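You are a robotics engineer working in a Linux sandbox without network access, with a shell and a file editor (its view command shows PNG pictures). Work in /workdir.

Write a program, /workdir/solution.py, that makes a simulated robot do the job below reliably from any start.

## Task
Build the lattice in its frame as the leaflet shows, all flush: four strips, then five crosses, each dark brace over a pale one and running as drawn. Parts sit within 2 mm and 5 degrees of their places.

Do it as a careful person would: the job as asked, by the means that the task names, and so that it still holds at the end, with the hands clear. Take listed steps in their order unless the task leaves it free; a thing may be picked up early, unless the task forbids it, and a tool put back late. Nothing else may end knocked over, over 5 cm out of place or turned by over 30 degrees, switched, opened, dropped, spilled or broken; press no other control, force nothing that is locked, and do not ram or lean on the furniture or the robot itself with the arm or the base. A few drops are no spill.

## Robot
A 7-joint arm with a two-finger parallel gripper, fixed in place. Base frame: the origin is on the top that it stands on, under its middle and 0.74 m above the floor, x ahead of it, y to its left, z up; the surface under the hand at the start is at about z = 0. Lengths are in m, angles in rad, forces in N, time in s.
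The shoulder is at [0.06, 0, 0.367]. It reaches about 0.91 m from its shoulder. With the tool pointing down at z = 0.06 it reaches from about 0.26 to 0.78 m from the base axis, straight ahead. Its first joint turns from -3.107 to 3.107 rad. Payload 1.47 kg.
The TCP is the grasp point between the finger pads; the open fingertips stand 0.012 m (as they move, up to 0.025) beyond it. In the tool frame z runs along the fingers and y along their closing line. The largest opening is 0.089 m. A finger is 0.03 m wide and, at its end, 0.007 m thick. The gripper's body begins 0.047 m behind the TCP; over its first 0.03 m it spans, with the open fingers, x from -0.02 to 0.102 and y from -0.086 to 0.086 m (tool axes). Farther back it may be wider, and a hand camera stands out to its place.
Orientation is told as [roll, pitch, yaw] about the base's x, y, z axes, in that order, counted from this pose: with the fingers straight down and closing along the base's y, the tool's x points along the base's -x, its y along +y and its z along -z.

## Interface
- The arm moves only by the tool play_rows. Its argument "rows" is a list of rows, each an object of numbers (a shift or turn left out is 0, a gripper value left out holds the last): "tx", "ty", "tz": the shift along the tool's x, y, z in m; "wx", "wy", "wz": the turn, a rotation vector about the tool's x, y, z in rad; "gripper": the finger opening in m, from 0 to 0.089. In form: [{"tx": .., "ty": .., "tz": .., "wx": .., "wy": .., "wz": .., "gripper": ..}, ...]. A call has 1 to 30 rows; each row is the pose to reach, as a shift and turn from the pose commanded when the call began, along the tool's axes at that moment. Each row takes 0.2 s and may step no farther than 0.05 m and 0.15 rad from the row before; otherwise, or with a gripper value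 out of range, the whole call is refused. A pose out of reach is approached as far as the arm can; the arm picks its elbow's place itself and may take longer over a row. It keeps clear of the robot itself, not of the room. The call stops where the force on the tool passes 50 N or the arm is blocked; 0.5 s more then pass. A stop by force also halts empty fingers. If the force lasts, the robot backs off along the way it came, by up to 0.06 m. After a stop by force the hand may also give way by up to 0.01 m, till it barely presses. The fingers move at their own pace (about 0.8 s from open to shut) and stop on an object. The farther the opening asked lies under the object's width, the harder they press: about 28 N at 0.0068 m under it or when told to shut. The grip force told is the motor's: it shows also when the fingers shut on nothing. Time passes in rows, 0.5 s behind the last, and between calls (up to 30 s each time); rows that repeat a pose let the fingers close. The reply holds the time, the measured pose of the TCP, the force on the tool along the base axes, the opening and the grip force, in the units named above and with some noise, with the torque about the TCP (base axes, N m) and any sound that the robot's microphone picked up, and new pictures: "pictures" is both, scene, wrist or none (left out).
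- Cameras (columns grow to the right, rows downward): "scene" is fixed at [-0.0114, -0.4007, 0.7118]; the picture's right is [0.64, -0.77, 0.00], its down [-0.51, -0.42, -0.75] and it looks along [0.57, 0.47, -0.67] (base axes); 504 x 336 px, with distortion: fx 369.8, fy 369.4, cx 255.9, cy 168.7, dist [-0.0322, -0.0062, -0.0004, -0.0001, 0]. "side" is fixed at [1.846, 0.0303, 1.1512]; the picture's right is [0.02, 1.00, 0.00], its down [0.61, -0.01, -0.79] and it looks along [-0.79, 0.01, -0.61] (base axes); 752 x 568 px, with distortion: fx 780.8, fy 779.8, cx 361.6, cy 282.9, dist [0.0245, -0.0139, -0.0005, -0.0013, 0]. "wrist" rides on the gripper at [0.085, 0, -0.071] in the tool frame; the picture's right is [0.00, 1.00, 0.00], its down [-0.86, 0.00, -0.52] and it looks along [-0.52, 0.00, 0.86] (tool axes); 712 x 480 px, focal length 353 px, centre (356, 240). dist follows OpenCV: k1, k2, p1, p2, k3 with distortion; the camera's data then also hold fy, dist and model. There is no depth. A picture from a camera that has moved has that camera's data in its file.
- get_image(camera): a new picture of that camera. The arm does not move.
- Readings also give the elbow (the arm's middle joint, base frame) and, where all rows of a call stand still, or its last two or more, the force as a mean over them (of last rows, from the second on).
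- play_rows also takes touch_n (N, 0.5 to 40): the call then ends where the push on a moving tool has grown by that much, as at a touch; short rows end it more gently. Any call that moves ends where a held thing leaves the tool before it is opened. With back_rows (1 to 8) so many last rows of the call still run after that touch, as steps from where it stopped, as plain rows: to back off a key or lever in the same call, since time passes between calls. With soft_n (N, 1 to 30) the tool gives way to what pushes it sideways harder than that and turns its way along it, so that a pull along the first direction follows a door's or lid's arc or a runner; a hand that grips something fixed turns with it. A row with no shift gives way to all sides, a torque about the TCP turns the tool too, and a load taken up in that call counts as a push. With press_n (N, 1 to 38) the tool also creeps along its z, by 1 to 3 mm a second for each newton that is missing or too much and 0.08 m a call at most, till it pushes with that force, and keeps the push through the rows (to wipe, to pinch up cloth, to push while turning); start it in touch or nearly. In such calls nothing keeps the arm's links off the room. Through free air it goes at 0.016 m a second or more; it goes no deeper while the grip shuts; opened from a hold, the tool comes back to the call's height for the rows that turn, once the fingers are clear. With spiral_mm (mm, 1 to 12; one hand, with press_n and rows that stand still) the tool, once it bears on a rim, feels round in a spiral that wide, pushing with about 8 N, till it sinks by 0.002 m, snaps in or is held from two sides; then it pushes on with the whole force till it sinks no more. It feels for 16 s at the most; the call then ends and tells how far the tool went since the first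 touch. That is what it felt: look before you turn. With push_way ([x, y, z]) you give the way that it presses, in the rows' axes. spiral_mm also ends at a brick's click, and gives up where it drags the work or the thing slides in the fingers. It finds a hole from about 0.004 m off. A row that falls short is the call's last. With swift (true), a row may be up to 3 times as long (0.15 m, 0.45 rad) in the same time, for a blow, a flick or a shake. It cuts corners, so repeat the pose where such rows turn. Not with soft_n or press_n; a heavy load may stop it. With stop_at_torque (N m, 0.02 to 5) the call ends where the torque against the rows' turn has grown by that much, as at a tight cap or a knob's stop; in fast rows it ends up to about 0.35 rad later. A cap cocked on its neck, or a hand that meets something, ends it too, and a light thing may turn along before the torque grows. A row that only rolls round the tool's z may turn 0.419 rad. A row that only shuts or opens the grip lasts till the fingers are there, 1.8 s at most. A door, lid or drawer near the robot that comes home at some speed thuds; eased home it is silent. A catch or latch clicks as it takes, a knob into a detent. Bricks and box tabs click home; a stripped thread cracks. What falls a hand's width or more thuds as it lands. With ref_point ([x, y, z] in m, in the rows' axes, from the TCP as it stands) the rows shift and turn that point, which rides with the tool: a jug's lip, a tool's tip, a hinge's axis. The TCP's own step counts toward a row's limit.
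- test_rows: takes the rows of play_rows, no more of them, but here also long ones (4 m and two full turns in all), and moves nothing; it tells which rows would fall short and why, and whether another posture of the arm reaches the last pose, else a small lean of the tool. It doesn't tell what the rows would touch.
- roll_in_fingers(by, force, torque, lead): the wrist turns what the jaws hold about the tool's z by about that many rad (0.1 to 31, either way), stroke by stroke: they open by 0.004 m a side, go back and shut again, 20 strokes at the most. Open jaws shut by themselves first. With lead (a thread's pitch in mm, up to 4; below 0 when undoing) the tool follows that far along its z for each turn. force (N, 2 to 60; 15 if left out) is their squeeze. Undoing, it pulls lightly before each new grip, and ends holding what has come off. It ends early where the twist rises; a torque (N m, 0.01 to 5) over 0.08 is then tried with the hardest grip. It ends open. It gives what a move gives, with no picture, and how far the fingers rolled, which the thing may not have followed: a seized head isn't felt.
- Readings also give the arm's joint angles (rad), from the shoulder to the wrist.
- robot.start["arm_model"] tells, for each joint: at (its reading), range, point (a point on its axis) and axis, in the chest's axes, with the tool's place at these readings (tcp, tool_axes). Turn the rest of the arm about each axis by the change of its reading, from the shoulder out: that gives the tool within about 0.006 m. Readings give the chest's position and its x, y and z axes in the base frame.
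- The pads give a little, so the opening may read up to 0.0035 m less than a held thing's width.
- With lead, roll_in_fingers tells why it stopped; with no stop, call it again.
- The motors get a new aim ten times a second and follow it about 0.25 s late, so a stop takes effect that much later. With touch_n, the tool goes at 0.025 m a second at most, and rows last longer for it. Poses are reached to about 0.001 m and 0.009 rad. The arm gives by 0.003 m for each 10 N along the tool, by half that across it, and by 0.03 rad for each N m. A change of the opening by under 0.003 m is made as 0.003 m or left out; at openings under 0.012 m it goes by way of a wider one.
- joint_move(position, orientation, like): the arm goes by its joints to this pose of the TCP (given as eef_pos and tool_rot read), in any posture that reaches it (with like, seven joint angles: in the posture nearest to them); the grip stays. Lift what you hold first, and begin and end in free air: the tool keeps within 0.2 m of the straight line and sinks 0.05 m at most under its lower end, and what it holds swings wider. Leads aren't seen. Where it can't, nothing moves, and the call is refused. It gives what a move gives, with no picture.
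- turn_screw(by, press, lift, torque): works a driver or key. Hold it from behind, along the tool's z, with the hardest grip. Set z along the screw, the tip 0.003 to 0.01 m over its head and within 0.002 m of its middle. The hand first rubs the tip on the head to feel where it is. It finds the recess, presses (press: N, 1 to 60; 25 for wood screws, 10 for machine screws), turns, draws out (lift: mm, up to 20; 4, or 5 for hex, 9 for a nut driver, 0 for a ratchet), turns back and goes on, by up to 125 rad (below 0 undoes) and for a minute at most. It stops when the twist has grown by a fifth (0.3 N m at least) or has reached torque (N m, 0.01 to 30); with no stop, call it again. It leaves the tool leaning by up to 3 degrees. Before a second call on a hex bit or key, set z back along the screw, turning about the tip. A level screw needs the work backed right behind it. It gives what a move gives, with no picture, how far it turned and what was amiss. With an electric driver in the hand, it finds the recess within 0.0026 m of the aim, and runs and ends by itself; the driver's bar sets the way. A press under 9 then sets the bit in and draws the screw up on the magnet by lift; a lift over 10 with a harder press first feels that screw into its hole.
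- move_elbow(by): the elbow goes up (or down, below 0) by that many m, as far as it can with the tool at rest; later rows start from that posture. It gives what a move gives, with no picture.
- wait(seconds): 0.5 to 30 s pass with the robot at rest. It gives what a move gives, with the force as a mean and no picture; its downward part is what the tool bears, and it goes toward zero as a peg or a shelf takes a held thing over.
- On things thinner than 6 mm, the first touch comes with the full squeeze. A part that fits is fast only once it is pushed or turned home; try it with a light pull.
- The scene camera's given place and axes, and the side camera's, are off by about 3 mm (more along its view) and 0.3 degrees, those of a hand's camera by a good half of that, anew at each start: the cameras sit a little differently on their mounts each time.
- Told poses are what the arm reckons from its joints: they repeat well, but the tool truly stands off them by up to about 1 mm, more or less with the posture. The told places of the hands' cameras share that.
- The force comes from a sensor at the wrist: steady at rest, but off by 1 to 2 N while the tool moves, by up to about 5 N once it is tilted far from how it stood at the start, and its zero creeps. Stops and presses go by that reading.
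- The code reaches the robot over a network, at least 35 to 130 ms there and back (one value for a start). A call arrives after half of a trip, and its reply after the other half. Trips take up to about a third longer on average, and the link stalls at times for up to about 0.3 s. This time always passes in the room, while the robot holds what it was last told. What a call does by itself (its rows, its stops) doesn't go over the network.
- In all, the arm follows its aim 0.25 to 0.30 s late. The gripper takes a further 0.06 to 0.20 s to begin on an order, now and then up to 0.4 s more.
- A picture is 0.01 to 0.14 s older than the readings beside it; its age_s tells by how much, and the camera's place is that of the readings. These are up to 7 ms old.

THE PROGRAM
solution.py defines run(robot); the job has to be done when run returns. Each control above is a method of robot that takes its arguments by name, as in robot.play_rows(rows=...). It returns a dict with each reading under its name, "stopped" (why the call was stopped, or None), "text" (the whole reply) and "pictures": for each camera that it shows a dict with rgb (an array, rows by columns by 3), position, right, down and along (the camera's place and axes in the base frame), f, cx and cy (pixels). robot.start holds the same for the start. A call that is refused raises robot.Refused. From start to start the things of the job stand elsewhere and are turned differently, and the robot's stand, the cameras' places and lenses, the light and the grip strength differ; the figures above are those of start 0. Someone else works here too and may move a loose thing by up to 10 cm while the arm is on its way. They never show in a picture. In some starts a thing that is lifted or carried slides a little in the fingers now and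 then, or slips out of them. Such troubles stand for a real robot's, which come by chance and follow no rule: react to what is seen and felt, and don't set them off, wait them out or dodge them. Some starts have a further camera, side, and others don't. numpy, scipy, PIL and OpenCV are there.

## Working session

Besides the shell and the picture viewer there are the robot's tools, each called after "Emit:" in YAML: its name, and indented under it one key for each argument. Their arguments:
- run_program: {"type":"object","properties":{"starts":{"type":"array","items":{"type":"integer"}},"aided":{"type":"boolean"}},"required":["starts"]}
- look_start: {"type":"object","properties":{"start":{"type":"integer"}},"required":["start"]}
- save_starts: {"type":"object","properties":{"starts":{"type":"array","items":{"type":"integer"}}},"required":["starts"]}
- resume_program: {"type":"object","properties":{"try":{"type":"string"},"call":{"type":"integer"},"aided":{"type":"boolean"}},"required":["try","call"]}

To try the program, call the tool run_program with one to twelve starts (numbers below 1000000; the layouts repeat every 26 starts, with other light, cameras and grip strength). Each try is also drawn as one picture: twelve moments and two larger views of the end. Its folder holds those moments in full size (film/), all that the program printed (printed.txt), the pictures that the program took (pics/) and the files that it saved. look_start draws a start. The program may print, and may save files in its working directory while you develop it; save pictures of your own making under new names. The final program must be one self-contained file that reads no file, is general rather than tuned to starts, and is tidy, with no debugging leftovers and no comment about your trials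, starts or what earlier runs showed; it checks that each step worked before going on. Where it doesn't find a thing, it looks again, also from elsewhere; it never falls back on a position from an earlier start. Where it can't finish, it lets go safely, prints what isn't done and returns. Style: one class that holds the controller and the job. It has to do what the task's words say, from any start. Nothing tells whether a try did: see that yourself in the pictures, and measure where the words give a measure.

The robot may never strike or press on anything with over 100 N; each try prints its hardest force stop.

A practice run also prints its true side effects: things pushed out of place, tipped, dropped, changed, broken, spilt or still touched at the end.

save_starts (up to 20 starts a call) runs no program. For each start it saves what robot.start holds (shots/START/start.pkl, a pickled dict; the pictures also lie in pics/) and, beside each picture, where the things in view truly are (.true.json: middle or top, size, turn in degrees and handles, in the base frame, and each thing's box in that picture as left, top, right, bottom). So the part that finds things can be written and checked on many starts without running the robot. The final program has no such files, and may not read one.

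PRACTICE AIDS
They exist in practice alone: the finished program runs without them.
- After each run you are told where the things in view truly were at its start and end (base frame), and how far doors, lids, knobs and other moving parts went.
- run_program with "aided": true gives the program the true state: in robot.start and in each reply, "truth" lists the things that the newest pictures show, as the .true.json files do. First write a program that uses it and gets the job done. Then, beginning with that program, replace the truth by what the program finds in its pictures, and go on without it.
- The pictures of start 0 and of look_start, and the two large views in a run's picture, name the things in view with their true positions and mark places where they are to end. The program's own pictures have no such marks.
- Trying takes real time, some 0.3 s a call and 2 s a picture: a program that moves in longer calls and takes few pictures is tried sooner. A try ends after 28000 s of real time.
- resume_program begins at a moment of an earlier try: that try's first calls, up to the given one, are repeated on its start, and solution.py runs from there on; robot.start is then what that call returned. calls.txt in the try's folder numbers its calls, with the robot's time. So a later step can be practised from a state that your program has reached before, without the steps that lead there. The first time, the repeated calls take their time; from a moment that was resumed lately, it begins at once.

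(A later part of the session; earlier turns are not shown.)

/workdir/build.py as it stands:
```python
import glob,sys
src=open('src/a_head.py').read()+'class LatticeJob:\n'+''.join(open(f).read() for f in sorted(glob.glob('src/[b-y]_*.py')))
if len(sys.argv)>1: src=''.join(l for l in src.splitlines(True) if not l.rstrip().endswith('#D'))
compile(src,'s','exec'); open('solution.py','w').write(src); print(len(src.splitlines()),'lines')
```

```bash
cd /workdir && cat src/e_job*
```

```text
    # ------------------------------------------------------------------ taking a part

    def choose_grip(self, kind, part, goal):
        """The most upright grip that has room and that the arm can bring to the goal: by the faces, else by
        the ends. Returns which of the two, the tool's pose in the part's axes and the part's pose, or None."""
        grips, shift = [], {'long': 15 * MM, 'short': 10 * MM}.get(kind, 0)
        for lean in np.array([0, -3, 3, -6, 6, -9, -12, 9, 12]) * DEG:
            depth = min(8 * MM if kind == 'dark' else 10 * MM, 12.5 * MM - FINGER_HALF * abs(np.sin(lean)))
            grips.append((False, self.fingers_down(pose(x=shift, z=-depth, pitch=lean))))
        grips.append((False, self.fingers_down(pose(x=shift, z=-6.5 * MM))))
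        for lean in np.arange(0, 40, 3) * -DEG if kind not in STRIPS else ():
            depth = 11 * MM - 9 * MM * abs(np.sin(lean))
            longer = self.tip - self.tip_at(2 * HALF_LENGTH[kind])
            grips.append((True, self.fingers_down(pose(z=-depth, yaw=np.pi / 2, pitch=lean) @ pose(x=6 * MM, z=-longer))))
        for by_ends, grip in grips:
            start, end = self.either_way(part, grip), self.either_way(goal, grip)
            fingers = carry(start @ grip, self.finger_points(WIDE_OPEN if by_ends else PINCH_OPEN))
            if min(self.ease(start @ grip), self.ease(end @ grip)) > 0.5 and self.headroom(fingers).min() > 0:
                return by_ends, grip, start
        return None

    def find_part(self, view, kind, near):
        """The exact pose of a part that stands near this one, or None."""
        material, half, z = 'dark' if kind == 'dark' else 'pale', HALF_LENGTH[kind], near[2, 3]
        top = grid(np.linspace(-1, 1, 14) * (half - 3 * MM), [-1.5 * MM, 1.5 * MM], z)
        tips = grid([2 * MM - half, half - 2 * MM], 0, z)
        marks = [(material, top, 1), (material, top * [1, 3.2, 1], -0.7),
                 (material, tips, 0.3), (material, tips * [(half + 2 * MM) / (half - 2 * MM), 1, 1], -0.3)]
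        score, rough = self.search([view], marks, near[:2, 3], 8 * MM, yaw_of(near) + np.arange(-4, 5) * MM / half, 0.7 * MM)
        fits = [self.fit([view], self.part_edges(kind), rough @ pose(along, 0, z, swing / half),
                         [1.5 * MM, MM, 0.2 * MM, 0, 0, 0.02], (6, 3, 2, 2), dark=kind == 'dark')
                for along, swing in product((0, -3.5 * MM, 3.5 * MM), (0, -0.8 * MM, 0.8 * MM))]
        part, share = max(fits, key=lambda fit: fit[1])
        self.say('part', kind, 'score %.2f share %.2f' % (score, share), 'fit', offset(near, part)[[0, 1, 2, 5]] * 1e3, 'grow %.2f' % self.dbg[3][6])  #D
        self.dump('part')  #D
        return part if score > 0.25 and share > 0.66 else None

    def grasp(self, kind, part, goal):
        """Takes a standing part and lifts it."""
        choice = self.choose_grip(kind, part, goal)
        if choice is None:
            raise RuntimeError('the fingers cannot get at it')
        by_ends, grip, part = choice
        self.say('GRASP', kind, 'ends' if by_ends else 'faces', 'lean %.0f' % np.degrees(np.arccos(min(1, -grip[2, 2]))), 'q7 %.1f' % self.wrist_turn(part @ grip)[1], 'margin %.3f' % self.margin(part @ grip))  #D
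        self.travel(pose(z=0.04) @ part @ grip, WIDE_OPEN if by_ends else PINCH_OPEN + 3 * MM)
        part = self.find_part(self.look(), kind, part)
        if part is None:
            raise RuntimeError('it is not where it should be')
        self.move(pose(z=0.016) @ part @ grip, 0.012, WIDE_OPEN if by_ends else PINCH_OPEN)
        if not self.move(part @ grip, 3 * MM, touch_n=6):
            raise RuntimeError('the fingers did not get down round it')
        self.set_grip(0.066 if by_ends else 0.0)
        self.say('grip', self.opening, self.reply['grasp_force'], 'err', offset(part @ grip, self.tool) * 1e3)  #D
        if abs(self.opening - (2 * HALF_LENGTH[kind] if by_ends else THICKNESS)) > 3.6 * MM:
            self.release()
            raise RuntimeError('the fingers did not close on it')
        miss = offset(part, self.tool @ np.linalg.inv(grip))
        free = [0, 1, 1, 1, 0, 1] if by_ends else [1, 0, 1, 0, 1, 0]
        self.kind, self.by_ends, self.held = kind, by_ends, np.linalg.inv(grip) @ twist(-miss * free)
        self.lift()

    def lift(self):
        self.move(pose(z=0.012) @ self.aim, 3 * MM)
        self.rise(max(TRAVEL_HEIGHT, self.aim[2, 3] + 0.02))

    def release(self):
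        self.held = None
        self.set_grip(min(WIDE_OPEN, max(PINCH_OPEN, self.opening + (0.012 if self.opening > 0.05 else 9 * MM))))
        self.move(pose(z=0.022) @ self.aim, 6 * MM)

    def pick(self, kind, goal):
        """Takes the next part of a kind from its rack, where the row is emptied from one end."""
        name = 'strips' if kind in STRIPS else 'braces'
        spots = {place: self.racks[name] @ pose(*place[1:], RACKED_TOP)
                 for place in RACK_PLACES[name] if place[0] == kind and place not in self.taken}
        rows = [place[2] for place in RACK_PLACES[name] if place not in self.taken and place[1] == next(iter(spots))[1]]
        place = min((place for place in spots if place[2] in (min(rows), max(rows))),
                    key=lambda p: np.linalg.norm(spots[p][:2, 3] - self.frame[:2, 3]))
        self.taken.add(place)
        self.stray = spots[place][:3, 3]
        self.grasp(kind, spots[place], goal)

    def check_held(self, view):
        """Whether the part still sits in the fingers as it was taken. Refines its pose there."""
        edges, guess, dark = self.part_edges(self.kind), view['tool'] @ self.held, self.kind == 'dark'
        if self.by_ends:
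            spread = [0.5 * MM, MM, MM, 0.02, 0.006, 0.03]
        else:
            ahead = carry(self.held, edges[:, :3])[:, 0]
            edges = edges[(ahead > 18 * MM) | (ahead < -55 * MM) | ((abs(edges[:, 3]) > 0.5) & (ahead < -18 * MM))]
            spread = [0.5 * MM, 0.3 * MM, 0.3 * MM, 0, 0.003, 0.004 if self.kind in STRIPS else 0.002]
        part, share = self.fit([view], edges, guess, spread, (6, 3, 2), dark, True)
        self.dump('held')  #D
        self.say('held share %.2f' % share, offset(guess, part) * 1e3, 'grow %.2f' % self.dbg[3][6], 'w', self.opening)  #D
        if share > 0.5:
            self.held = about(view['tool'], part)
            if not self.by_ends and not dark:
                miss = offset(self.jaw, self.held @ HAND_DOWN)
                self.jaw = self.jaw @ pose(y=0.6 * (miss[1] - miss[0] * miss[5]), yaw=0.6 * miss[5] * (self.kind in STRIPS))
        return share > 0.25

    # ------------------------------------------------------------------ setting a part in

    def aim_at(self, place):
        """Brings the held part over its place and looks at both. Returns the place as it is seen from there."""
        goal = self.either_way(self.frame @ place, np.linalg.inv(self.held))
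        self.travel(pose(z=0.075) @ goal @ np.linalg.inv(self.held))
        view = self.look()
        frame, share = self.fit([view], self.frame_edges(), self.frame, [2 * MM, 2 * MM, MM, 2e-3, 2e-3, 0.01], (6, 3, 2))
        self.say('frame share %.2f' % share, offset(self.frame, frame) * 1e3)  #D
        if share > 0.5:
            goal = frame @ about(self.frame, goal)
        if not self.check_held(view):
            raise RuntimeError('it has moved in the fingers')
        return pose(*goal[:3, 3], yaw_of(goal))

    def insert(self, goal):
        """Sets the held part into its place: one end goes in first and bears on the wall, then the other follows."""
        half, grip, dip = HALF_LENGTH[self.kind], np.linalg.inv(self.held), 3 * MM
        tilt, aside = dip / half, np.eye(4)

        def tool(x, z, pitch):
            """The tool's pose with the part's leading lower corner at x and z from its place at the rim."""
            return goal @ aside @ pose(half + x, 0, z, pitch=pitch) @ pose(-half, 0, HEIGHT) @ grip

        def corners():
            """Where the two lower corners are, from their places at the level of the rim."""
            return carry(about(goal, self.tool @ self.held), grid([half, -half], 0, -HEIGHT)) - grid([half, -half], 0, 0)

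        def go(x, z, pitch):
            target = tool(x, z, pitch)
            if not self.follow(self.line(self.aim, target, 1.5 * MM, tilt / 3) + [target] * 3, touch_n=14):
                raise RuntimeError('it is blocked')
            self.say('  ', np.array([x, z]) * 1e3, corners()[0] * 1e3, corners()[1, 1:] * 1e3, 'F', (self.force - rest) @ goal[:3, :3])  #D
            return (self.force - rest) @ goal[:3, :3]

        x = END_PLAY - 2.5 * MM
        self.move(tool(x, 0.022, tilt), 0.012)
        rest, above = self.force, tool(x, 2.5 * MM, tilt)
        free = self.move(above, 4 * MM, touch_n=4)
        for _ in range(15):
            misses = corners()[:, 1]
            if not free or abs(misses).max() < (0.35 * MM if self.kind in STRIPS else 0.5 * MM):
                break
            aside = aside @ pose(y=-0.4 * misses.mean(), yaw=-0.4 * (misses[0] - misses[1]) / (2 * half))
            above = tool(x, 2.5 * MM, tilt)
            detour = pose(z=2 * MM) @ above @ twist(self.random.uniform(-1, 1, 6) * [2 * MM, 3 * MM, 0, 0, 0, 0.03])
            free = self.play([detour, above, above, above], touch_n=6)
        self.say('   settled', _, misses * 1e3, self.force - rest)  #D
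        if not free:
            raise RuntimeError('it hangs too low in the fingers')
        rest = self.force
        if go(x, -dip, tilt)[2] > 2:
            raise RuntimeError('it stands on the rim')
        if not any(go(END_PLAY + beyond * MM, -dip, tilt)[0] < -0.8 for beyond in (-0.5, 0.5, 1.5, 2.5)):
            raise RuntimeError('its end does not meet the wall')
        wall = corners()[0, 0] + dip * tilt
        go(wall + 0.5 * MM, -dip - 0.5 * MM, 0)
        tips = carry(grip, grid([-FINGER_HALF, FINGER_HALF], 0, self.tip_at(self.opening)))
        last = (1.5 * MM - tips[:, 2].min() if self.by_ends or self.kind == 'dark' else 2 * MM) - HEIGHT
        x = wall - END_PLAY
        for z in np.linspace(-dip - MM, last, int(-last / 0.005) + 1):
            force = go(x, z, 0)
            if abs(force[0]) > 0.8:
                x += force[0] / SIDE_STIFFNESS + 0.4 * MM * np.sign(force[0])
                force = go(x, z, 0)
            if force[2] > 3:
                break
        self.release()

    def press(self, spot, force=20):
        """Presses on a spot with the shut fingers. Returns how far above it they stop."""
        tools = [self.fingers_down(spot @ pose(yaw=yaw)) for yaw in (0, np.pi)]
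        tool = max(tools, key=lambda t: (self.ease(t) > 0.5, t[:3, 0] @ self.aim[:3, 0]))
        above = pose(z=0.018) @ tool
        way = offset(self.aim, above)
        if np.linalg.norm(way[:2]) < 0.15 and np.linalg.norm(way[3:]) < 0.8 and self.aim[2, 3] < TRAVEL_HEIGHT:
            self.move(above, 0.02, 0.0)
        else:
            self.travel(above, 0.0)
        rest = self.force  #D
        self.move(pose(z=-force * 0.2 * MM) @ tool, 2 * MM, touch_n=force)
        height = self.tool[2, 3] - tool[2, 3]
        self.say('  touch %.1f' % (height * 1e3), 'F', self.force - rest)  #D
        self.move(above, 0.01)
        self.trim()
        return height

    def press_home(self, kind, goal):
        """Presses a part down. Returns whether it is flush with the frame."""
        spots = [goal @ pose(x=x) for x in ((-CELL_PITCH, CELL_PITCH) if kind in STRIPS else (0,))]
        return any(max([self.press(spot, force) for spot in spots]) < 0.8 * MM for force in (20, 20, 32))
```

```bash
cd /workdir && cat src/f_stray* src/g_run*
```

```text
    # ------------------------------------------------------------------ finding a part that has gone astray

    def blocks(self):
        """The known things as upright blocks, each with its name, the pose of its top and its half sizes."""
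        blocks = [('board', self.frame @ pose(z=BOARD_TOP - FRAME_TOP), (BOARD_HALF, BOARD_HALF))]
        for side in self.sides():
            blocks += [('rim', side @ pose(y=RIM_MIDDLE), (FRAME_OUTER, FRAME_OUTER - RIM_MIDDLE)),
                       ('cleat', side @ pose(y=FRAME_OUTER + CLEAT_HALF[1], z=CLEAT_TOP - FRAME_TOP), CLEAT_HALF)]
        parts = [(kind, self.frame @ place) for kind, place in self.done]
        for name, rack in self.racks.items():
            blocks.append(('rack', rack @ pose(z=RACK_TOP), RACK_HALF[name]))
            parts += [(p[0], rack @ pose(*p[1:], RACKED_TOP)) for p in RACK_PLACES[name] if p not in self.taken]
        return blocks + [(kind, top, (HALF_LENGTH[kind], THICKNESS / 2)) for kind, top in parts]

    def headroom(self, points, grow=MM):
        """How far points are above the known things, which are taken that much wider."""
        ground = np.zeros(points.shape[:-1])
        x, y = points[..., 0].copy(), points[..., 1].copy()
        for _, top, (length, width) in self.blocks():
            if np.hypot(np.clip(top[0, 3], x.min(), x.max()) - top[0, 3],
                        np.clip(top[1, 3], y.min(), y.max()) - top[1, 3]) < length + width:
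                dx, dy = x - top[0, 3], y - top[1, 3]
                inside = abs(dx * top[0, 0] + dy * top[1, 0]) < length + grow
                inside &= abs(dx * top[0, 1] + dy * top[1, 1]) < width + grow
                ground = np.maximum(ground, top[2, 3] * inside)
        return points[..., 2] - ground

    def mark_strays(self, views):
        """Maps in each view how high the known things are that it shows, and where it shows a part's
        material (1) and where not (-1), but for the known parts of that material (0)."""
        blocks = self.blocks()
        for view in views:
            ground = view['features']['ground'] = np.zeros(view['free'].shape, np.float32)
            for z, (_, top, half) in product(np.arange(2, 33, 2) * MM, blocks):
                if z < top[2, 3] + 0.5 * MM:
                    self.paint(view, ground, carry(top, square(half, 2, z - top[2, 3])), z)
        for view, material in product(views, ('wood', 'dark')):
            unknown = view['free'].copy()
            for kind, top, half in blocks:
                if kind in HALF_LENGTH and material_of(kind) == material:
                    foot = (RACK_TOP if top[2, 3] < FRAME_TOP - MM else BOARD_TOP) - top[2, 3]
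                    self.paint(view, unknown, carry(top, np.vstack([square(np.add(half, (2 * MM, MM)), 2, z) for z in (0, foot)])))
            ridge = grid([-SHEET_HALF, SHEET_HALF], LEAFLET_TOP * np.tan(SHEET_LEAN), LEAFLET_TOP)
            sheet = carry(self.leaflet, np.vstack([ridge * [1, 0, 0], ridge]))
            camera = self.camera(view)
            ahead = (sheet - camera[:3, 3]) @ camera[:3, 2] - 0.03
            if ahead[:2].min() > 0:
                share = np.where(ahead[2:] < 0, ahead[:2] / np.maximum(ahead[:2] - ahead[2:], 1e-6), 1)[:, None]
                self.paint(view, unknown, np.vstack([sheet[:2], sheet[:2] + share * (sheet[2:] - sheet[:2])]))
            view['features']['stray ' + material] = cv2.GaussianBlur((2 * self.feature(view, material) - 1) * unknown, (0, 0), 1)

    @staticmethod
    def skin(kind):
        """Points spread evenly over a part's long faces and edges, from its middle, with their normals."""
        count = 260 if kind in STRIPS else 150
        index, side = np.repeat(np.arange(count), 2), np.tile([1, -1], count)
        x = ((index + 0.5) / count * 2 - 1) * (HALF_LENGTH[kind] - MM * (kind not in STRIPS))
        along = index * (5 ** 0.5 - 1) / 2 % 1 * (HEIGHT + THICKNESS)
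        face = along < HEIGHT
        y = side * np.where(face, THICKNESS / 2, along - HEIGHT - THICKNESS / 2)
        z = side * np.where(face, along - HEIGHT / 2, HEIGHT / 2)
        notch = (abs(x[:, None] - NOTCHES[kind]).min(1) < NOTCH_HALF) & ((z > 0) == (kind in NOTCHED_ON_TOP))
        return np.c_[x, y, z * ~notch, 0 * x, side * face, side * ~face][~(notch & face)]

    def overlap(self, views, kind, states):
        """For states of a part (its middle, roll, pitch and yaw): how much its outline covers of its
        material in the pictures, less what it covers of other things; and the share of the former."""
        skin = self.skin(kind)
        turns = Rotation.from_euler('xyz', states[:, 3:]).as_matrix().transpose(0, 2, 1)
        points, normals = skin[:, :3] @ turns + states[:, None, :3], skin[:, 3:] @ turns
        net, whole = 0, 1e-9
        for view in views:
            rays, where = self.camera(view)[:3, 3] - points, self.project(view, points)
            area = np.maximum((rays * normals).sum(-1), 0) / np.linalg.norm(rays, axis=-1)
            area *= points[..., 2] > self.pixels(view['features']['ground'], where) - 1.5 * MM
            values = self.pixels(view['features']['stray ' + material_of(kind)], where)
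            net, whole = net + (area * values).mean(1), whole + (area * abs(values)).mean(1)
        sunk = np.maximum(-5 * MM - self.headroom(points, -1.5 * MM), 0).mean(1)
        return net / len(views) - 20 * sunk - 3e-3 * abs(np.sin(2 * states[:, 3])), 0.5 + 0.5 * net / whole

    def evolve(self, views, kind, states, scales):
        """Improves on the best of some states by ever smaller random steps."""
        half = HALF_LENGTH[kind]
        for scale in scales:
            states = states[np.argsort(-self.overlap(views, kind, states)[0])[:8]]
            steps = self.random.normal(size=(64, 6)) * (self.random.random((64, 6)) < 0.6) * scale
            children = states[np.arange(64) % len(states)]
            heading = np.exp(1j * children[:, 5]) * (2 * steps[:, 0] + 1j * steps[:, 1])
            children += np.c_[heading.real, heading.imag, steps[:, 2:] / [1, HEIGHT / 3, half, half]]
            states = np.vstack([states, children])
        return states[self.overlap(views, kind, states)[0].argmax()]

    def find_stray(self, views, kind, centre, span):
        """The pose of a part that lies, leans or stands anywhere round a centre, or None."""
        half, material = HALF_LENGTH[kind], 'stray ' + material_of(kind)
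        self.mark_strays(views)
        states = []
        for z in np.arange(3, 46, 7) * MM:
            axis = grid(np.linspace(-0.9, 0.9, 14) * half, 0, z)
            flanks = axis + np.outer((-1) ** np.arange(14), [0, 18 * MM, 0])
            _, spot = self.search(views, [(material, axis, 1), (material, flanks, -0.3)], centre, span,
                                  np.arange(0, np.pi, 4 * MM / half), 3 * MM)
            states += [(*spot[:2, 3], z, roll, slope / half, yaw_of(spot))
                       for roll in np.arange(8) * np.pi / 4 for slope in (-0.01, 0, 0.01)]
        rough = self.evolve(views, kind, np.array(states), np.geomspace(5 * MM, MM, 12))
        states = np.array([self.evolve(views, kind, rough[None] + [0, 0, 0, roll, 0, 0], np.geomspace(2.5 * MM, 0.2 * MM, 18))
                           for roll in (0, np.pi / 2)])
        states = np.vstack([states, states + [0, 0, 0, np.pi, 0, 0]])
        scores, shares = self.overlap(views, kind, states)
        best = scores.argmax()
        before = self.overlap(self.first_views, kind, states)[0][best]
        self.found = states[best]  #D
        print('   stray', kind, states[best][:3] * 1e3, wrap(states[best][3:]) / DEG, 'scores', scores * 100, 'share %.2f before %.2f' % (shares[best], before * 100))  #D
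        if scores[best] < 0.03 or shares[best] < 0.75 or before > 0.5 * scores[best]:
            return None
        return pose(*states[best, :3], *states[best, :2:-1]) @ pose(z=HEIGHT / 2)

    def refresh_racks(self, views, point):
        """Finds the racks near a point again. Returns whether they were all seen."""
        seen = True
        for name, rack in self.racks.items():
            if np.linalg.norm(rack[:2, 3] - point[:2]) < 0.14:
                found = self.find_rack(views, name, rack[:2, 3], 0.12, yaw_of(rack) + np.arange(-45, 46, 3) * DEG)
                self.racks[name] = rack if found is None else found
                seen &= found is not None
        return seen

    def locate(self, kind):
        """Looks for the part in work, first where it last was and then all over the bench."""
        for attempt in range(5):
            centre = np.r_[self.stray[:2], RACK_TOP]
            views = self.look_round(centre, 0.2, 4)
            if not self.refresh_racks(views, centre):
                self.refresh_racks(self.look_round(centre, HIGH, 3), centre)
            self.keep(views, kind, centre)  #D
            part = self.find_stray(views, kind, centre, 0.15)
            if part is not None and np.linalg.norm(part[:2, 3] - centre[:2]) < 0.06:
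                return part, views
            if part is None:
                part = self.find_stray(self.overview(0.1 * (attempt % 2)), kind, self.frame[:2, 3], 0.45)
            if part is not None:
                self.stray = part[:3, 3]
        raise LookupError('it was not found')

    def keep(self, views, kind, centre):  #D
        import pickle  #D
        tr = [t for t in self.reply.get('truth', []) if t['name'].startswith(kind)]  #D
        for t in tr:  #D
            if not any(k == kind and np.linalg.norm(carry(top, [0, 0, -.01]) - t['centre']) < .006 for k, top, _ in self.blocks()): self.say('   truly', np.array(t['centre']) * 1e3, t['yaw'], t['tilt'], t['foot_top_z'])  #D
        pack = lambda vs: [dict(v, rgb=v['rgb'].astype(np.float16), features={k: f.astype(np.float16) for k, f in v['features'].items() if 'stray' in k and vs is not views}) for v in vs]  #D
        pickle.dump(dict(views=pack(views), kind=kind, centre=centre, truth=tr, state={k: getattr(self, k) for k in ('frame', 'racks', 'taken', 'done', 'mount', 'leaflet', 'tip', 'jaw')}), open('case%03d.pkl' % self.n, 'wb'))  #D
  #D
    # ------------------------------------------------------------------ bringing it back into shape

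    def yard(self):
        """A free spot on the bench at the board's edge, beside a cleat, with y pointing away from the board."""
        def merit(spot):
            tool = self.fingers_down(pose(y=YARD_GAP))
            free = self.headroom(carry(spot, grid(np.linspace(-0.11, 0.11, 30), np.linspace(5 * MM, 0.07, 10), 0))).min()
            reach = min(self.margin(self.either_way(spot, tool) @ tool), 0.03)
            return 10 * free + 10 * min(reach, 0) + reach + 0.1 * np.linalg.norm(spot[:2, 3] - self.leaflet[:2, 3])
        return max((side @ pose(x, BOARD_HALF, -FRAME_TOP) for side in self.sides() for x in (-0.06, 0.06)), key=merit)

    def finger_points(self, opening):
        """Points on the undersides of the two fingers, in the tool frame."""
        steps = np.array([(0, 0), (3.5, 0), (7, 0), (10.5, 15), (14, 15)]) * MM
        return np.vstack([grid(np.linspace(-FINGER_HALF, FINGER_HALF, 7), [-opening / 2 - out, opening / 2 + out],
                               self.tip_at(opening) - up) for out, up in steps])

    def loose_grips(self, kind, part):
        """Grips across a part, however it lies: tools, openings, finger points, depths of bite and costs."""
        middle = part @ pose(z=-HEIGHT / 2)
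        ring = square((THICKNESS / 2, HEIGHT / 2), 5)[:, [2, 0, 1]]
        grips = []
        for along in np.linspace(-1, 1, 11 if kind in STRIPS else 5) * (HALF_LENGTH[kind] - 0.012):
            piece = np.vstack([carry(middle, ring + [along + x, 0, 0]) for x in (-0.012, 0, 0.012)])
            for pitch, roll in product(np.array([0, -12, 12, -24, 24]) * DEG, np.array([0, -15, 15, -30, 30]) * DEG):
                spot = pose(*carry(middle, [along, 0, 0]), yaw_of(part), pitch, roll) @ pose(z=-5 * MM)
                _, y, z = carry(np.linalg.inv(spot), piece).T
                bite = min(z[side * y > (side * y).max() - 2.5 * MM].max() for side in (-1, 1))
                for gaps in ((5 * MM, 5 * MM), (1.5 * MM, 7.5 * MM), (7.5 * MM, 1.5 * MM)):
                    low, high = y.min() - gaps[0], y.max() + gaps[1]
                    tool = spot @ pose(y=(low + high) / 2) @ HAND_DOWN @ pose(z=-self.tip_at(high - low))
                    cost = 0.015 * abs(along) + 6 * MM * abs(pitch) + 4 * MM * abs(roll) + 0.3 * abs(gaps[0] - 5 * MM)
                    grips.append((tool, high - low, carry(tool, self.finger_points(high - low)), bite, cost))
        return tuple(map(np.array, zip(*grips)))

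    def best_grip(self, grips, shift=np.zeros(3)):
        """The best of these grips that has room and is in reach if the part is shifted so: tool, opening and bite."""
        tools, openings, fingers, bites, costs = grips
        lifts = np.maximum(0.5 * MM - self.headroom(fingers + shift, 1.5 * MM).min(1), 0)
        bites = bites - lifts
        for k in np.argsort(costs - np.minimum(bites, 8 * MM)):
            if bites[k] > 4 * MM:
                tool = pose(*shift) @ tools[k] @ pose(z=-lifts[k])
                if self.ease(self.either_way(tool, np.eye(4))) > 0.5:
                    return tool, openings[k], bites[k]
        return None

    def yard_place(self, held):
        """How to put a part down in the yard from this grip: standing, leaning on the board's edge, or
        upside down and so tilted that it falls on its face. Returns the tool's pose and whether it leans."""
        places = [(pose(y=YARD_GAP, z=HEIGHT), False), (pose(y=YARD_GAP, z=2 * MM, roll=152 * DEG), False),
                  (pose(z=BOARD_TOP, roll=60 * DEG) @ pose(y=THICKNESS / 2, z=3.5 * MM), True)]
        yard = self.yard()
        ways = [(yard @ place @ pose(yaw=yaw) @ np.linalg.inv(held), leans) for place, leans in places for yaw in (0, np.pi)]
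        upright = min(tool[2, 2] for tool, _ in ways)
        return max((way for way in ways if way[0][2, 2] < upright + 0.02), key=lambda way: self.ease(way[0]))

    def set_down(self):
        """Puts the held part down in the yard, by feel. One that leans is then pushed upright at its foot."""
        tool, leans = self.yard_place(self.held)
        self.say('SET DOWN ease %.2f' % self.ease(tool), 'leans' if leans else '', 'tool %.0f' % np.degrees(np.arccos(min(1, -tool[2, 2]))))  #D
        self.travel(tool @ pose(z=-0.04))
        self.move(tool @ pose(z=2 * MM if leans else 5 * MM), 3 * MM, touch_n=4)
        self.say('   short by %.1f' % (-offset(tool, self.tool)[2] * 1e3))  #D
        self.release()
        if leans:
            yard, grip = self.yard(), self.fingers_down(np.eye(4))
            tool = self.either_way(yard @ pose(y=FINGER_HALF, yaw=np.pi / 2), grip) @ grip

            def at(y, z):
                return pose(*y * yard[:3, 1] + [0, 0, z]) @ tool
            self.travel(at(0.025, 0.03), 0.0)
            self.move(at(0.025, 1.5 * MM), 3 * MM, touch_n=4)
            self.move(at(4 * MM, 1.5 * MM), 1.5 * MM, touch_n=3)
            self.say('   foot at %.1f' % ((self.tool[:3, 3] - tool[:3, 3]) @ yard[:3, 1] * 1e3))  #D
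            self.move(pose(*4 * MM * yard[:3, 1]) @ self.aim, 2 * MM)
            self.rise(0.06, 0.01)

    def take_anyhow(self, kind, part, tool, opening, bite):
        """Takes a part in a grip across it. Returns whether the fingers got down round it."""
        tool = max((tool, tool @ pose(yaw=np.pi)), key=lambda t: min(self.ease(t), self.ease(self.yard_place(about(t, part))[0])))
        self.say('ANYHOW', offset(part, tool)[:3] * 1e3, 'lean %.0f' % np.degrees(np.arccos(min(1, -tool[2, 2]))), 'opening %.1f bite %.1f' % (opening * 1e3, bite * 1e3))  #D
        self.travel(tool @ pose(z=-0.035), opening)
        self.move(tool @ pose(z=0.5 * MM), 2.5 * MM, touch_n=3)
        if offset(tool, self.tool)[2] < 3 * MM - bite:
            self.move(tool @ pose(z=-0.03), 0.01)
            return False
        self.set_grip(0.0)
        self.say('   width %.1f short by %.1f' % (self.opening * 1e3, -offset(tool, self.tool)[2] * 1e3))  #D
        if self.opening < 3 * MM:
            self.release()
            return False
        self.kind, self.by_ends, self.held = kind, False, about(tool, part)
        self.lift()
        return True

    def drag(self, kind, part, grips):
        """Presses on a part that the fingers can't get round and slides it to where they can."""
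        middle, half = part @ pose(z=-HEIGHT / 2), HALF_LENGTH[kind]
        body = carry(middle, self.skin(kind)[:, :3])
        pushes = []
        for along, pitch, roll in product((0, -0.4 * half, 0.4 * half), *[np.array([0, -12, 12, -24, 24]) * DEG] * 2):
            spot = carry(middle, [along, 0, 0])
            top = body[np.linalg.norm(body - spot, axis=1) < 0.018, 2].max()
            tool = self.fingers_down(pose(*spot[:2], top, yaw_of(part), pitch, roll))
            tool = self.either_way(pose(z=top - carry(tool, self.finger_points(0))[:, 2].min()) @ tool, np.eye(4))
            pushes.append((min(self.ease(tool), 1) - 0.01 * (abs(pitch) + abs(roll) + abs(along) / half), tool))
        tool = max(pushes, key=lambda push: push[0])[1]
        moving = np.vstack([body, carry(tool, self.finger_points(0))])
        options = []
        for turn in yaw_of(part) + np.arange(12) * np.pi / 6:
            way = np.array([np.cos(turn), np.sin(turn), 0])
            for length in np.arange(12, 100, 12) * MM:
                path = moving + np.linspace(0.25, 1, 4)[:, None, None] * length * way
                snag = np.mean((self.headroom(path, 0) < -3 * MM).any(0) & (self.headroom(moving, 0) > -3 * MM))
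                if snag > 0.02:
                    break
                free = all(self.best_grip(grips, share * length * way) is not None for share in (0.6, 1))
                inward = (self.frame[:3, 3] - part[:3, 3]) @ way
                options.append((free - length * (4 * free - 1) * 2 + 0.3 * inward - 5 * snag + 0.05 * self.random.random(), length * way))
                if free:
                    break
        if not options:
            raise RuntimeError('it is wedged in')
        shift = max(options, key=lambda option: option[0])[1]
        self.say('DRAG', shift * 1e3, 'merit %.2f' % max(o[0] for o in options))  #D
        self.travel(pose(z=0.025) @ tool, 0.0)
        self.move(pose(z=-6 * MM) @ tool, 2.5 * MM, touch_n=3)
        self.follow([self.aim] * 3 + self.line(self.aim, pose(*shift) @ self.aim, 3 * MM), press_n=4,
                    push_way=(-self.aim[2, :3]).tolist())
        self.aim = self.tool
        self.stray = part[:3, 3] + shift
        self.rise(self.aim[2, 3] + 0.03)

    def standing_pose(self, views, kind, part):
        """The exact pose of a part if it stands level and the right way up, else None."""
        if part[2, 2] < np.cos(22 * DEG):
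            return None
        guess = pose(*part[:3, 3], yaw_of(part), np.arcsin(-part[2, 0]))
        half = HALF_LENGTH[kind]
        top, share = self.fit(views, self.part_edges(kind), guess, [2 * MM, 1.5 * MM, 2 * MM, 0, 2 * MM / half, MM / half],
                              (4, 3, 2, 2), dark=kind == 'dark')
        self.say('   standing share %.2f' % share, top[:3, 3] * 1e3, 'ends %.1f' % (top[2, 0] * half * 1e3))  #D
        return pose(*top[:3, 3], yaw_of(top)) if share > 0.55 and abs(top[2, 0]) * half < 1.2 * MM else None

    def recover(self, kind, goal, via_yard):
        """One step toward holding the stray part in a grip for setting it in."""
        part, views = self.locate(kind)
        self.stray = part[:3, 3]
        standing = None if via_yard else self.standing_pose(views, kind, part)
        if standing is not None and self.choose_grip(kind, standing, goal) is not None:
            self.grasp(kind, standing, goal)
            return
        grips = self.loose_grips(kind, part)
        grip = self.best_grip(grips)
        if grip is not None and self.take_anyhow(kind, part, *grip):
            self.set_down()
        else:
            self.drag(kind, part, grips)
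    # ------------------------------------------------------------------ the job

    def back_off(self):
        """After a failed step: draws the hand straight up, and puts down what it still holds."""
        self.aim = self.tool
        self.rise(self.aim[2, 3] + 0.025, 3 * MM)
        self.rise(TRAVEL_HEIGHT)
        if self.held is not None:
            self.set_down()

    def build(self, kind, place):
        """Gets one part into its place, whatever befalls it on the way. Returns whether it is there."""
        failures, upset, via_yard, self.stray = 0, False, False, None
        for _ in range(40):
            try:
                if upset:
                    self.back_off()
                    upset = False
                if self.stray is None:
                    self.pick(kind, self.frame @ place)
                else:
                    self.recover(kind, self.frame @ place, via_yard)
                    via_yard = False
                if self.held is not None:
                    goal = self.aim_at(place)
                    self.insert(goal)
                    if not self.press_home(kind, goal):
                        raise RuntimeError('it is not flush')
                    self.done.append((kind, place))
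                    return True
            except RuntimeError as trouble:
                print(f'Trouble with a {NAMES[kind]}: {trouble}.')
                failures, upset, via_yard = failures + 1, True, failures % 3 == 2
        return False

    def steps(self):
        strips = [('long', pose(y=y)) for y in (STRIP_OFFSET, -STRIP_OFFSET)]
        strips += [('short', pose(x=x, yaw=np.pi / 2)) for x in (STRIP_OFFSET, -STRIP_OFFSET)]
        return (strips + [('pale', pose(*cell, yaw=-way)) for cell, way in self.plan]
                + [('dark', pose(*cell, yaw=way)) for cell, way in self.plan])

    def run(self):
        self.survey()
        try:
            for kind, place in self.steps():
                if not self.build(kind, place):
                    break
        except LookupError as trouble:
            self.say('FAIL', trouble)
        self.look_at(self.frame[:3, 3], 0.2, 0)
        print('Done', len(self.done))


def run(robot):
    import sys, io  #D
    sys.stdout, out = open('log.txt', 'w', buffering=1), sys.stdout  #D
    LatticeJob(robot).run()
    sys.stdout = out; print(''.join(l for l in open('log.txt') if 'FAIL' in l or 'Trouble' in l or 'Done' in l)[-700:])  #D
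```

```bash
cd /workdir && python3 build.py && cat rec.py && cat x/drop.py && cat oc.py && cat op.py && ls runs | tail -20
```

```text
1289 lines
import sys,re
for d in sys.argv[1:]:
    print('=====',d); on=False; L=open(d+'/log.txt').read().splitlines()
    for i,l in enumerate(L):
        if l.startswith('Trouble') and not on:
            on=True; print('-----'); print('\n'.join(x[:170] for x in L[max(0,i-2):i]))
        if on and 'settled' in l: on=False
        if on and 'the force on the tool changed' not in l and not l.startswith('rack') and 'frame share' not in l and '] stop None' not in l and 'TRUE' not in l and '] grip' not in l: print(l[:170])
class Exp(LatticeJob):
    P=0.35
    def build(self,kind,place):
        if not hasattr(self,'rng'): self.rng=np.random.default_rng(int(abs(self.frame[0,3]*1e7+self.frame[1,3]*1e6))+SEED)
        self.todo=self.rng.random()<self.P
        return super().build(kind,place)
    def follow(self,poses,grip=None,**o):
        if self.held is not None and getattr(self,'todo',False) and len(poses)>6 and not o and self.aim[2,3]>0.09:
            self.todo=False; k=self.rng.integers(0,min(len(poses),24))
            ps=poses[:k+3]
            rows=[dict(zip(('tx','ty','tz','wx','wy','wz'),map(float,offset(self.aim,p)))) for p in ps]
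            rows[k]['gripper']=0.089 if self.by_ends else 0.012
            self.say('PRACTICE DROP row',k,'of',len(poses))
            held,self.held=self.held,None
            self.command(self.robot.play_rows,ps[-1],rows=rows); self.stray=carry(self.tool,held[:3,3])
            raise RuntimeError('practice drop')
        return super().follow(poses,grip,**o)
SEED=0
"""offline: stray cases"""
from off import *
import pickle
def case(f):
    c=pickle.load(open(f,'rb')); j=new(); j.random=np.random.default_rng(0)
    for k,v in c['state'].items(): setattr(j,k,v)
    j.views=[dict(v,rgb=v['rgb'].astype(np.float32),features={}) for v in c['views']]
    j.first_views=[]
    j.kind=c['kind']; j.c=c
    j.true=[t for t in c['truth'] if not any(k == j.kind and np.linalg.norm(carry(top, [0, 0, -.01]) - t['centre']) < .006 for k, top, _ in j.blocks())]
    j.reply={'time_s':0}; j.n=0
    return j
def paint(j,state,out,k=2,R=130):
    ims=[]
    P=pose(*state[:3],*state[:2:-1]); h=HALF_LENGTH[j.kind]
    for v in j.views:
        im=np.clip(v['rgb'][:,:,::-1],0,255).astype(np.uint8)
        ft=v['features']['stray '+material_of(j.kind)]; ft=cv2.cvtColor(((ft+1)*127).astype(np.uint8),cv2.COLOR_GRAY2BGR)
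        row=[]
        for im in (im,ft):
            im=cv2.resize(im,None,fx=k,fy=k,interpolation=cv2.INTER_CUBIC)
            C=grid([-h,h],[-.003,.003],[-.01,.01]); q=(j.project(v,carry(P,C))+.5)*k-.5
            if im is not ft:
              for a in range(8):
                for b in range(a):
                    if (C[a]!=C[b]).sum()==1: cv2.line(im,tuple(np.round(q[a]*16).astype(int)),tuple(np.round(q[b]*16).astype(int)),(0,0,255) if C[a][2]>0 and C[b][2]>0 else (255,0,0),1,cv2.LINE_AA,4)
            cx,cy=np.round(q.mean(0)).astype(int); im=cv2.copyMakeBorder(im,R*k,R*k,R*k,R*k,cv2.BORDER_CONSTANT)
            cx=np.clip(cx,0,712*k); cy=np.clip(cy,0,480*k)
            row.append(im[cy:cy+2*R*k,cx:cx+2*R*k])
        ims.append(np.vstack(row))
    cv2.imwrite(out,np.hstack(ims))
if __name__=='__main__':
    for i,f in enumerate(sys.argv[1:]):
        j=case(f); j.first_views=[dict(v) for v in j.views[:1]]
        j.first_views[0]['features']={'ground':np.zeros((480,712),np.float32),'stray wood':-np.ones((480,712),np.float32),'stray dark':-np.ones((480,712),np.float32)}
        t0=time.time(); p=j.find_stray(j.views,j.kind,j.c['centre'],.15)
        print(f,'%.1fs'%(time.time()-t0),p is not None,[(np.array(t['centre'])*1e3,t['yaw'],t['tilt'],t['foot_top_z']) for t in j.true])
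        paint(j,j.found,'v/case%d.png'%i,*((2,110) if j.kind in STRIPS else (4,55)))
"""offline: find_part on all saved grasp pictures"""
from off import *
import re,io,contextlib
from multiprocessing import Pool
def pics(d):
    return dict(zip([int(l.split()[0]) for l in open(d+'/calls.txt') if 'get_image' in l],sorted(glob.glob(d+'/pics/*_wrist.png'))[1:]))
def one(d):
    s=int(d.split('start')[1])%26; L=open(d+'/log.txt').read(); out=[]
    cal=re.findall(r'calibration \S+ \[(.*?)\] \[(.*?)\]',L)
    if not cal: return out
    j=new(); j.mount=twist(np.array(cal[-1][0].split(),float)*1e-3); j.gain=np.array(cal[-1][1].split(),np.float32); j.reply={'time_s':0}; j.n=0; j.dump=lambda t:None
    PIC=pics(d); T=truth(s); rng=np.random.default_rng(0)
    for m in re.finditer(r'GRASP (\w+) (\w+).*\n(?:.*stop.*\n)*\[(\d+) \d+s\] part',L):
        kind,how,n=m.groups(); f=PIC.get(int(n))
        if f is None: continue
        v=view(j,f,.0888 if how=='ends' else .018)
        tip=carry(j.tool,[0,0,.02]); t=min([t for t in T if t['name'].startswith(kind)],key=lambda t:np.hypot(*(np.array(t['centre'])-tip)[:2]))
        if np.hypot(*(np.array(t['centre'])-tip)[:2])>.025: continue
        P=pose(*t['centre'][:2],RACKED_TOP,t['yaw']*DEG)
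        if P[:3,0]@j.tool[:3,0]<0: P=P@pose(yaw=np.pi)
        for rep in range(6 if kind not in STRIPS else 1):
            with contextlib.redirect_stdout(io.StringIO()) as o: p=j.find_part(v,kind,P@pose(rng.uniform(-4,4)*MM,rng.uniform(-3,3)*MM,0,rng.uniform(-1,1)*DEG))
            sh=float(re.findall(r'share (\S+)',o.getvalue())[-1])
            out.append((d,n,kind,how,sh,None if p is None else offset(P,p)[[0,1,5]]*1e3))
    return out
if __name__=='__main__':
    R=sum(Pool(2).map(one,sorted(d for d in glob.glob('runs/0*') if os.path.exists(d+'/log.txt'))),[])
    for k in HALF_LENGTH:
        E=np.array([r[5] for r in R if r[2]==k and r[5] is not None]); S=[r[4] for r in R if r[2]==k]
        print(k,len(E),'mean',E.mean(0),'sd',E.std(0),'share',np.percentile(S,[0,10,50]))
    for r in R:
        if r[5] is None or abs(r[5][0])>2 or abs(r[5][1])>2: print(r)
012_start7
013_start7
014_start7
015_start7
016_start7
017_start0
017_start4
017_start7
018_start1
018_start3
018_start4
018_start7
019_start3
020_start3
021_start3
022_start3
023_start10
023_start13
023_start2
023_start9
```

```bash
cd /workdir && python3 rec.py runs/023_start13 | tail -60 | cut -c1-220; ls runs/023_start13
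```

```text
Trouble with a dark brace: it is wedged in.
[847 1674s]    truly [579. 103.  22.] 90.0 3 [0.012, 0.032]
   stray dark [579.8  101.23  23.51] [ 2.89  0.2  89.82] scores [14.28 14.29 13.06 12.97] share 0.96 before -19.50
Trouble with a dark brace: it is wedged in.
[856 1690s]    truly [579. 103.  22.] 90.0 3 [0.012, 0.032]
   stray dark [579.77 101.17  23.54] [ 1.5   1.13 89.78] scores [14.66 14.61 13.46 13.39] share 0.97 before -18.74
[856 1690s]    standing share 0.74 [580.03 101.74  32.26] ends -0.1
Trouble with a dark brace: it is wedged in.
[865 1706s]    truly [579. 103.  22.] 90.0 3 [0.012, 0.032]
   stray dark [579.77 100.76  23.2 ] [ 2.79  0.69 89.88] scores [14.67 14.64 13.35 13.25] share 0.97 before -19.50
[865 1706s]    standing share 0.74 [580.09 101.74  31.94] ends -0.1
Trouble with a dark brace: it is wedged in.
[874 1723s]    truly [579. 103.  22.] 90.0 3 [0.012, 0.032]
   stray dark [580.07 101.15  23.39] [ 3.2   0.75 90.11] scores [14.05 14.04 12.72 12.74] share 0.96 before -19.64
Trouble with a dark brace: it is wedged in.
[883 1739s]    truly [579. 103.  22.] 90.0 3 [0.012, 0.032]
   stray dark [579.93 100.83  23.4 ] [ 2.51  0.95 89.38] scores [14.56 13.35 13.25 14.53] share 0.96 before -19.29
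[883 1739s]    standing share 0.70 [580.18 101.42  32.49] ends -0.2
Trouble with a dark brace: it is wedged in.
[892 1755s]    truly [579. 103.  22.] 90.0 3 [0.012, 0.032]
   stray dark [579.82 100.78  23.68] [ 1.94  0.11 90.05] scores [14.55 13.22 13.32 14.41] share 0.97 before -18.97
[892 1755s]    standing share 0.77 [579.97 101.72  32.11] ends -0.1
Trouble with a dark brace: it is wedged in.
[901 1771s]    truly [579. 103.  22.] 90.0 3 [0.012, 0.032]
   stray dark [580.08 101.14  23.24] [ 1.85  1.35 89.78] scores [14.62 13.45 13.34 14.55] share 0.97 before -18.90
Trouble with a dark brace: it is wedged in.
[910 1787s]    truly [579. 103.  22.] 90.0 3 [0.012, 0.032]
   stray dark [580.13 101.1   23.19] [ 2.01  1.03 89.66] scores [14.55 14.56 13.32 13.27] share 0.97 before -18.99
[910 1787s]    standing share 0.74 [580.21 101.72  32.04] ends -0.2
Trouble with a dark brace: it is wedged in.
[919 1804s]    truly [579. 103.  22.] 90.0 3 [0.012, 0.032]
   stray dark [579.88 100.85  23.49] [ 2.74  0.07 89.85] scores [14.46 13.28 13.28 14.36] share 0.96 before -19.43
[919 1804s]    standing share 0.76 [580.11 101.66  31.93] ends 0.1
Trouble with a dark brace: it is wedged in.
[928 1820s]    truly [579. 103.  22.] 90.0 3 [0.012, 0.032]
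   stray dark [579.97 100.96  23.26] [ 2.92  0.9  89.92] scores [14.33 13.14 13.02 14.34] share 0.96 before -19.52
Trouble with a dark brace: it is wedged in.
[937 1836s]    truly [579. 103.  22.] 90.0 3 [0.012, 0.032]
   stray dark [579.98 100.85  23.16] [ 2.47  0.95 90.14] scores [14.67 14.65 13.44 13.44] share 0.97 before -19.29
[937 1836s]    standing share 0.77 [580.23 101.72  32.04] ends -0.2
Trouble with a dark brace: it is wedged in.
[946 1852s]    truly [579. 103.  22.] 90.0 3 [0.012, 0.032]
   stray dark [579.83 100.99  23.57] [ 3.48  0.17 89.87] scores [14.39 14.39 13.06 13.05] share 0.96 before -19.83
[946 1852s]    standing share 0.73 [580.05 101.48  32.31] ends -0.0
Trouble with a dark brace: it is wedged in.
[955 1869s]    truly [579. 103.  22.] 90.0 3 [0.012, 0.032]
   stray dark [580.05 101.12  23.26] [ 2.57  0.61 89.88] scores [14.4  14.42 13.07 13.08] share 0.97 before -19.31
Trouble with a dark brace: it is wedged in.
[964 1885s]    truly [579. 103.  22.] 90.0 3 [0.012, 0.032]
   stray dark [579.89 101.45  22.82] [ 2.21  1.12 89.73] scores [14.88 14.87 13.66 13.65] share 0.97 before -19.16
[964 1885s]    standing share 0.77 [580.07 101.61  31.71] ends -0.1
Trouble with a dark brace: it is wedged in.
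[973 1901s]    truly [579. 103.  22.] 90.0 3 [0.012, 0.032]
   stray dark [580.04 101.32  23.15] [ 1.63  0.77 89.62] scores [14.57 14.55 13.28 13.33] share 0.96 before -18.79
[973 1901s]    standing share 0.76 [580.16 101.78  32.16] ends -0.1
Trouble with a dark brace: it is wedged in.
[982 1917s]    truly [579. 103.  22.] 90.0 3 [0.012, 0.032]
   stray dark [579.98 101.27  23.03] [ 1.88  0.72 89.81] scores [14.76 13.54 13.53 14.6 ] share 0.97 before -18.96
Trouble with a dark brace: it is wedged in.
Done 12
calls.txt
case075.pkl
case102.pkl
case125.pkl
case142.pkl
case188.pkl
case214.pkl
case230.pkl
case255.pkl
case272.pkl
case351.pkl
case515.pkl
case539.pkl
case556.pkl
case623.pkl
case632.pkl
case643.pkl
case652.pkl
case663.pkl
case672.pkl
case683.pkl
case692.pkl
case703.pkl
case712.pkl
case723.pkl
case732.pkl
case743.pkl
case752.pkl
case763.pkl
case772.pkl
case784.pkl
case793.pkl
case802.pkl
case811.pkl
case820.pkl
case829.pkl
case838.pkl
case847.pkl
case856.pkl
case865.pkl
case874.pkl
case883.pkl
case892.pkl
case901.pkl
case910.pkl
case919.pkl
case928.pkl
case937.pkl
case946.pkl
case955.pkl
case964.pkl
case973.pkl
case982.pkl
d027_part.jpg
d034_held.jpg
d056_part.jpg
d145_part.jpg
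d152_held.jpg
d173_part.jpg
d276_part.jpg
d283_held.jpg
d307_part.jpg
d315_held.jpg
d335_part.jpg
d354_part.jpg
d362_held.jpg
d381_part.jpg
d388_held.jpg
d405_part.jpg
d412_held.jpg
d430_part.jpg
d437_held.jpg
d452_part.jpg
d459_held.jpg
d476_part.jpg
d483_held.jpg
d500_part.jpg
d559_part.jpg
d566_held.jpg
d583_part.jpg
d591_held.jpg
d608_part.jpg
film
film.png
log.txt
pics
printed.txt
solution.py
```

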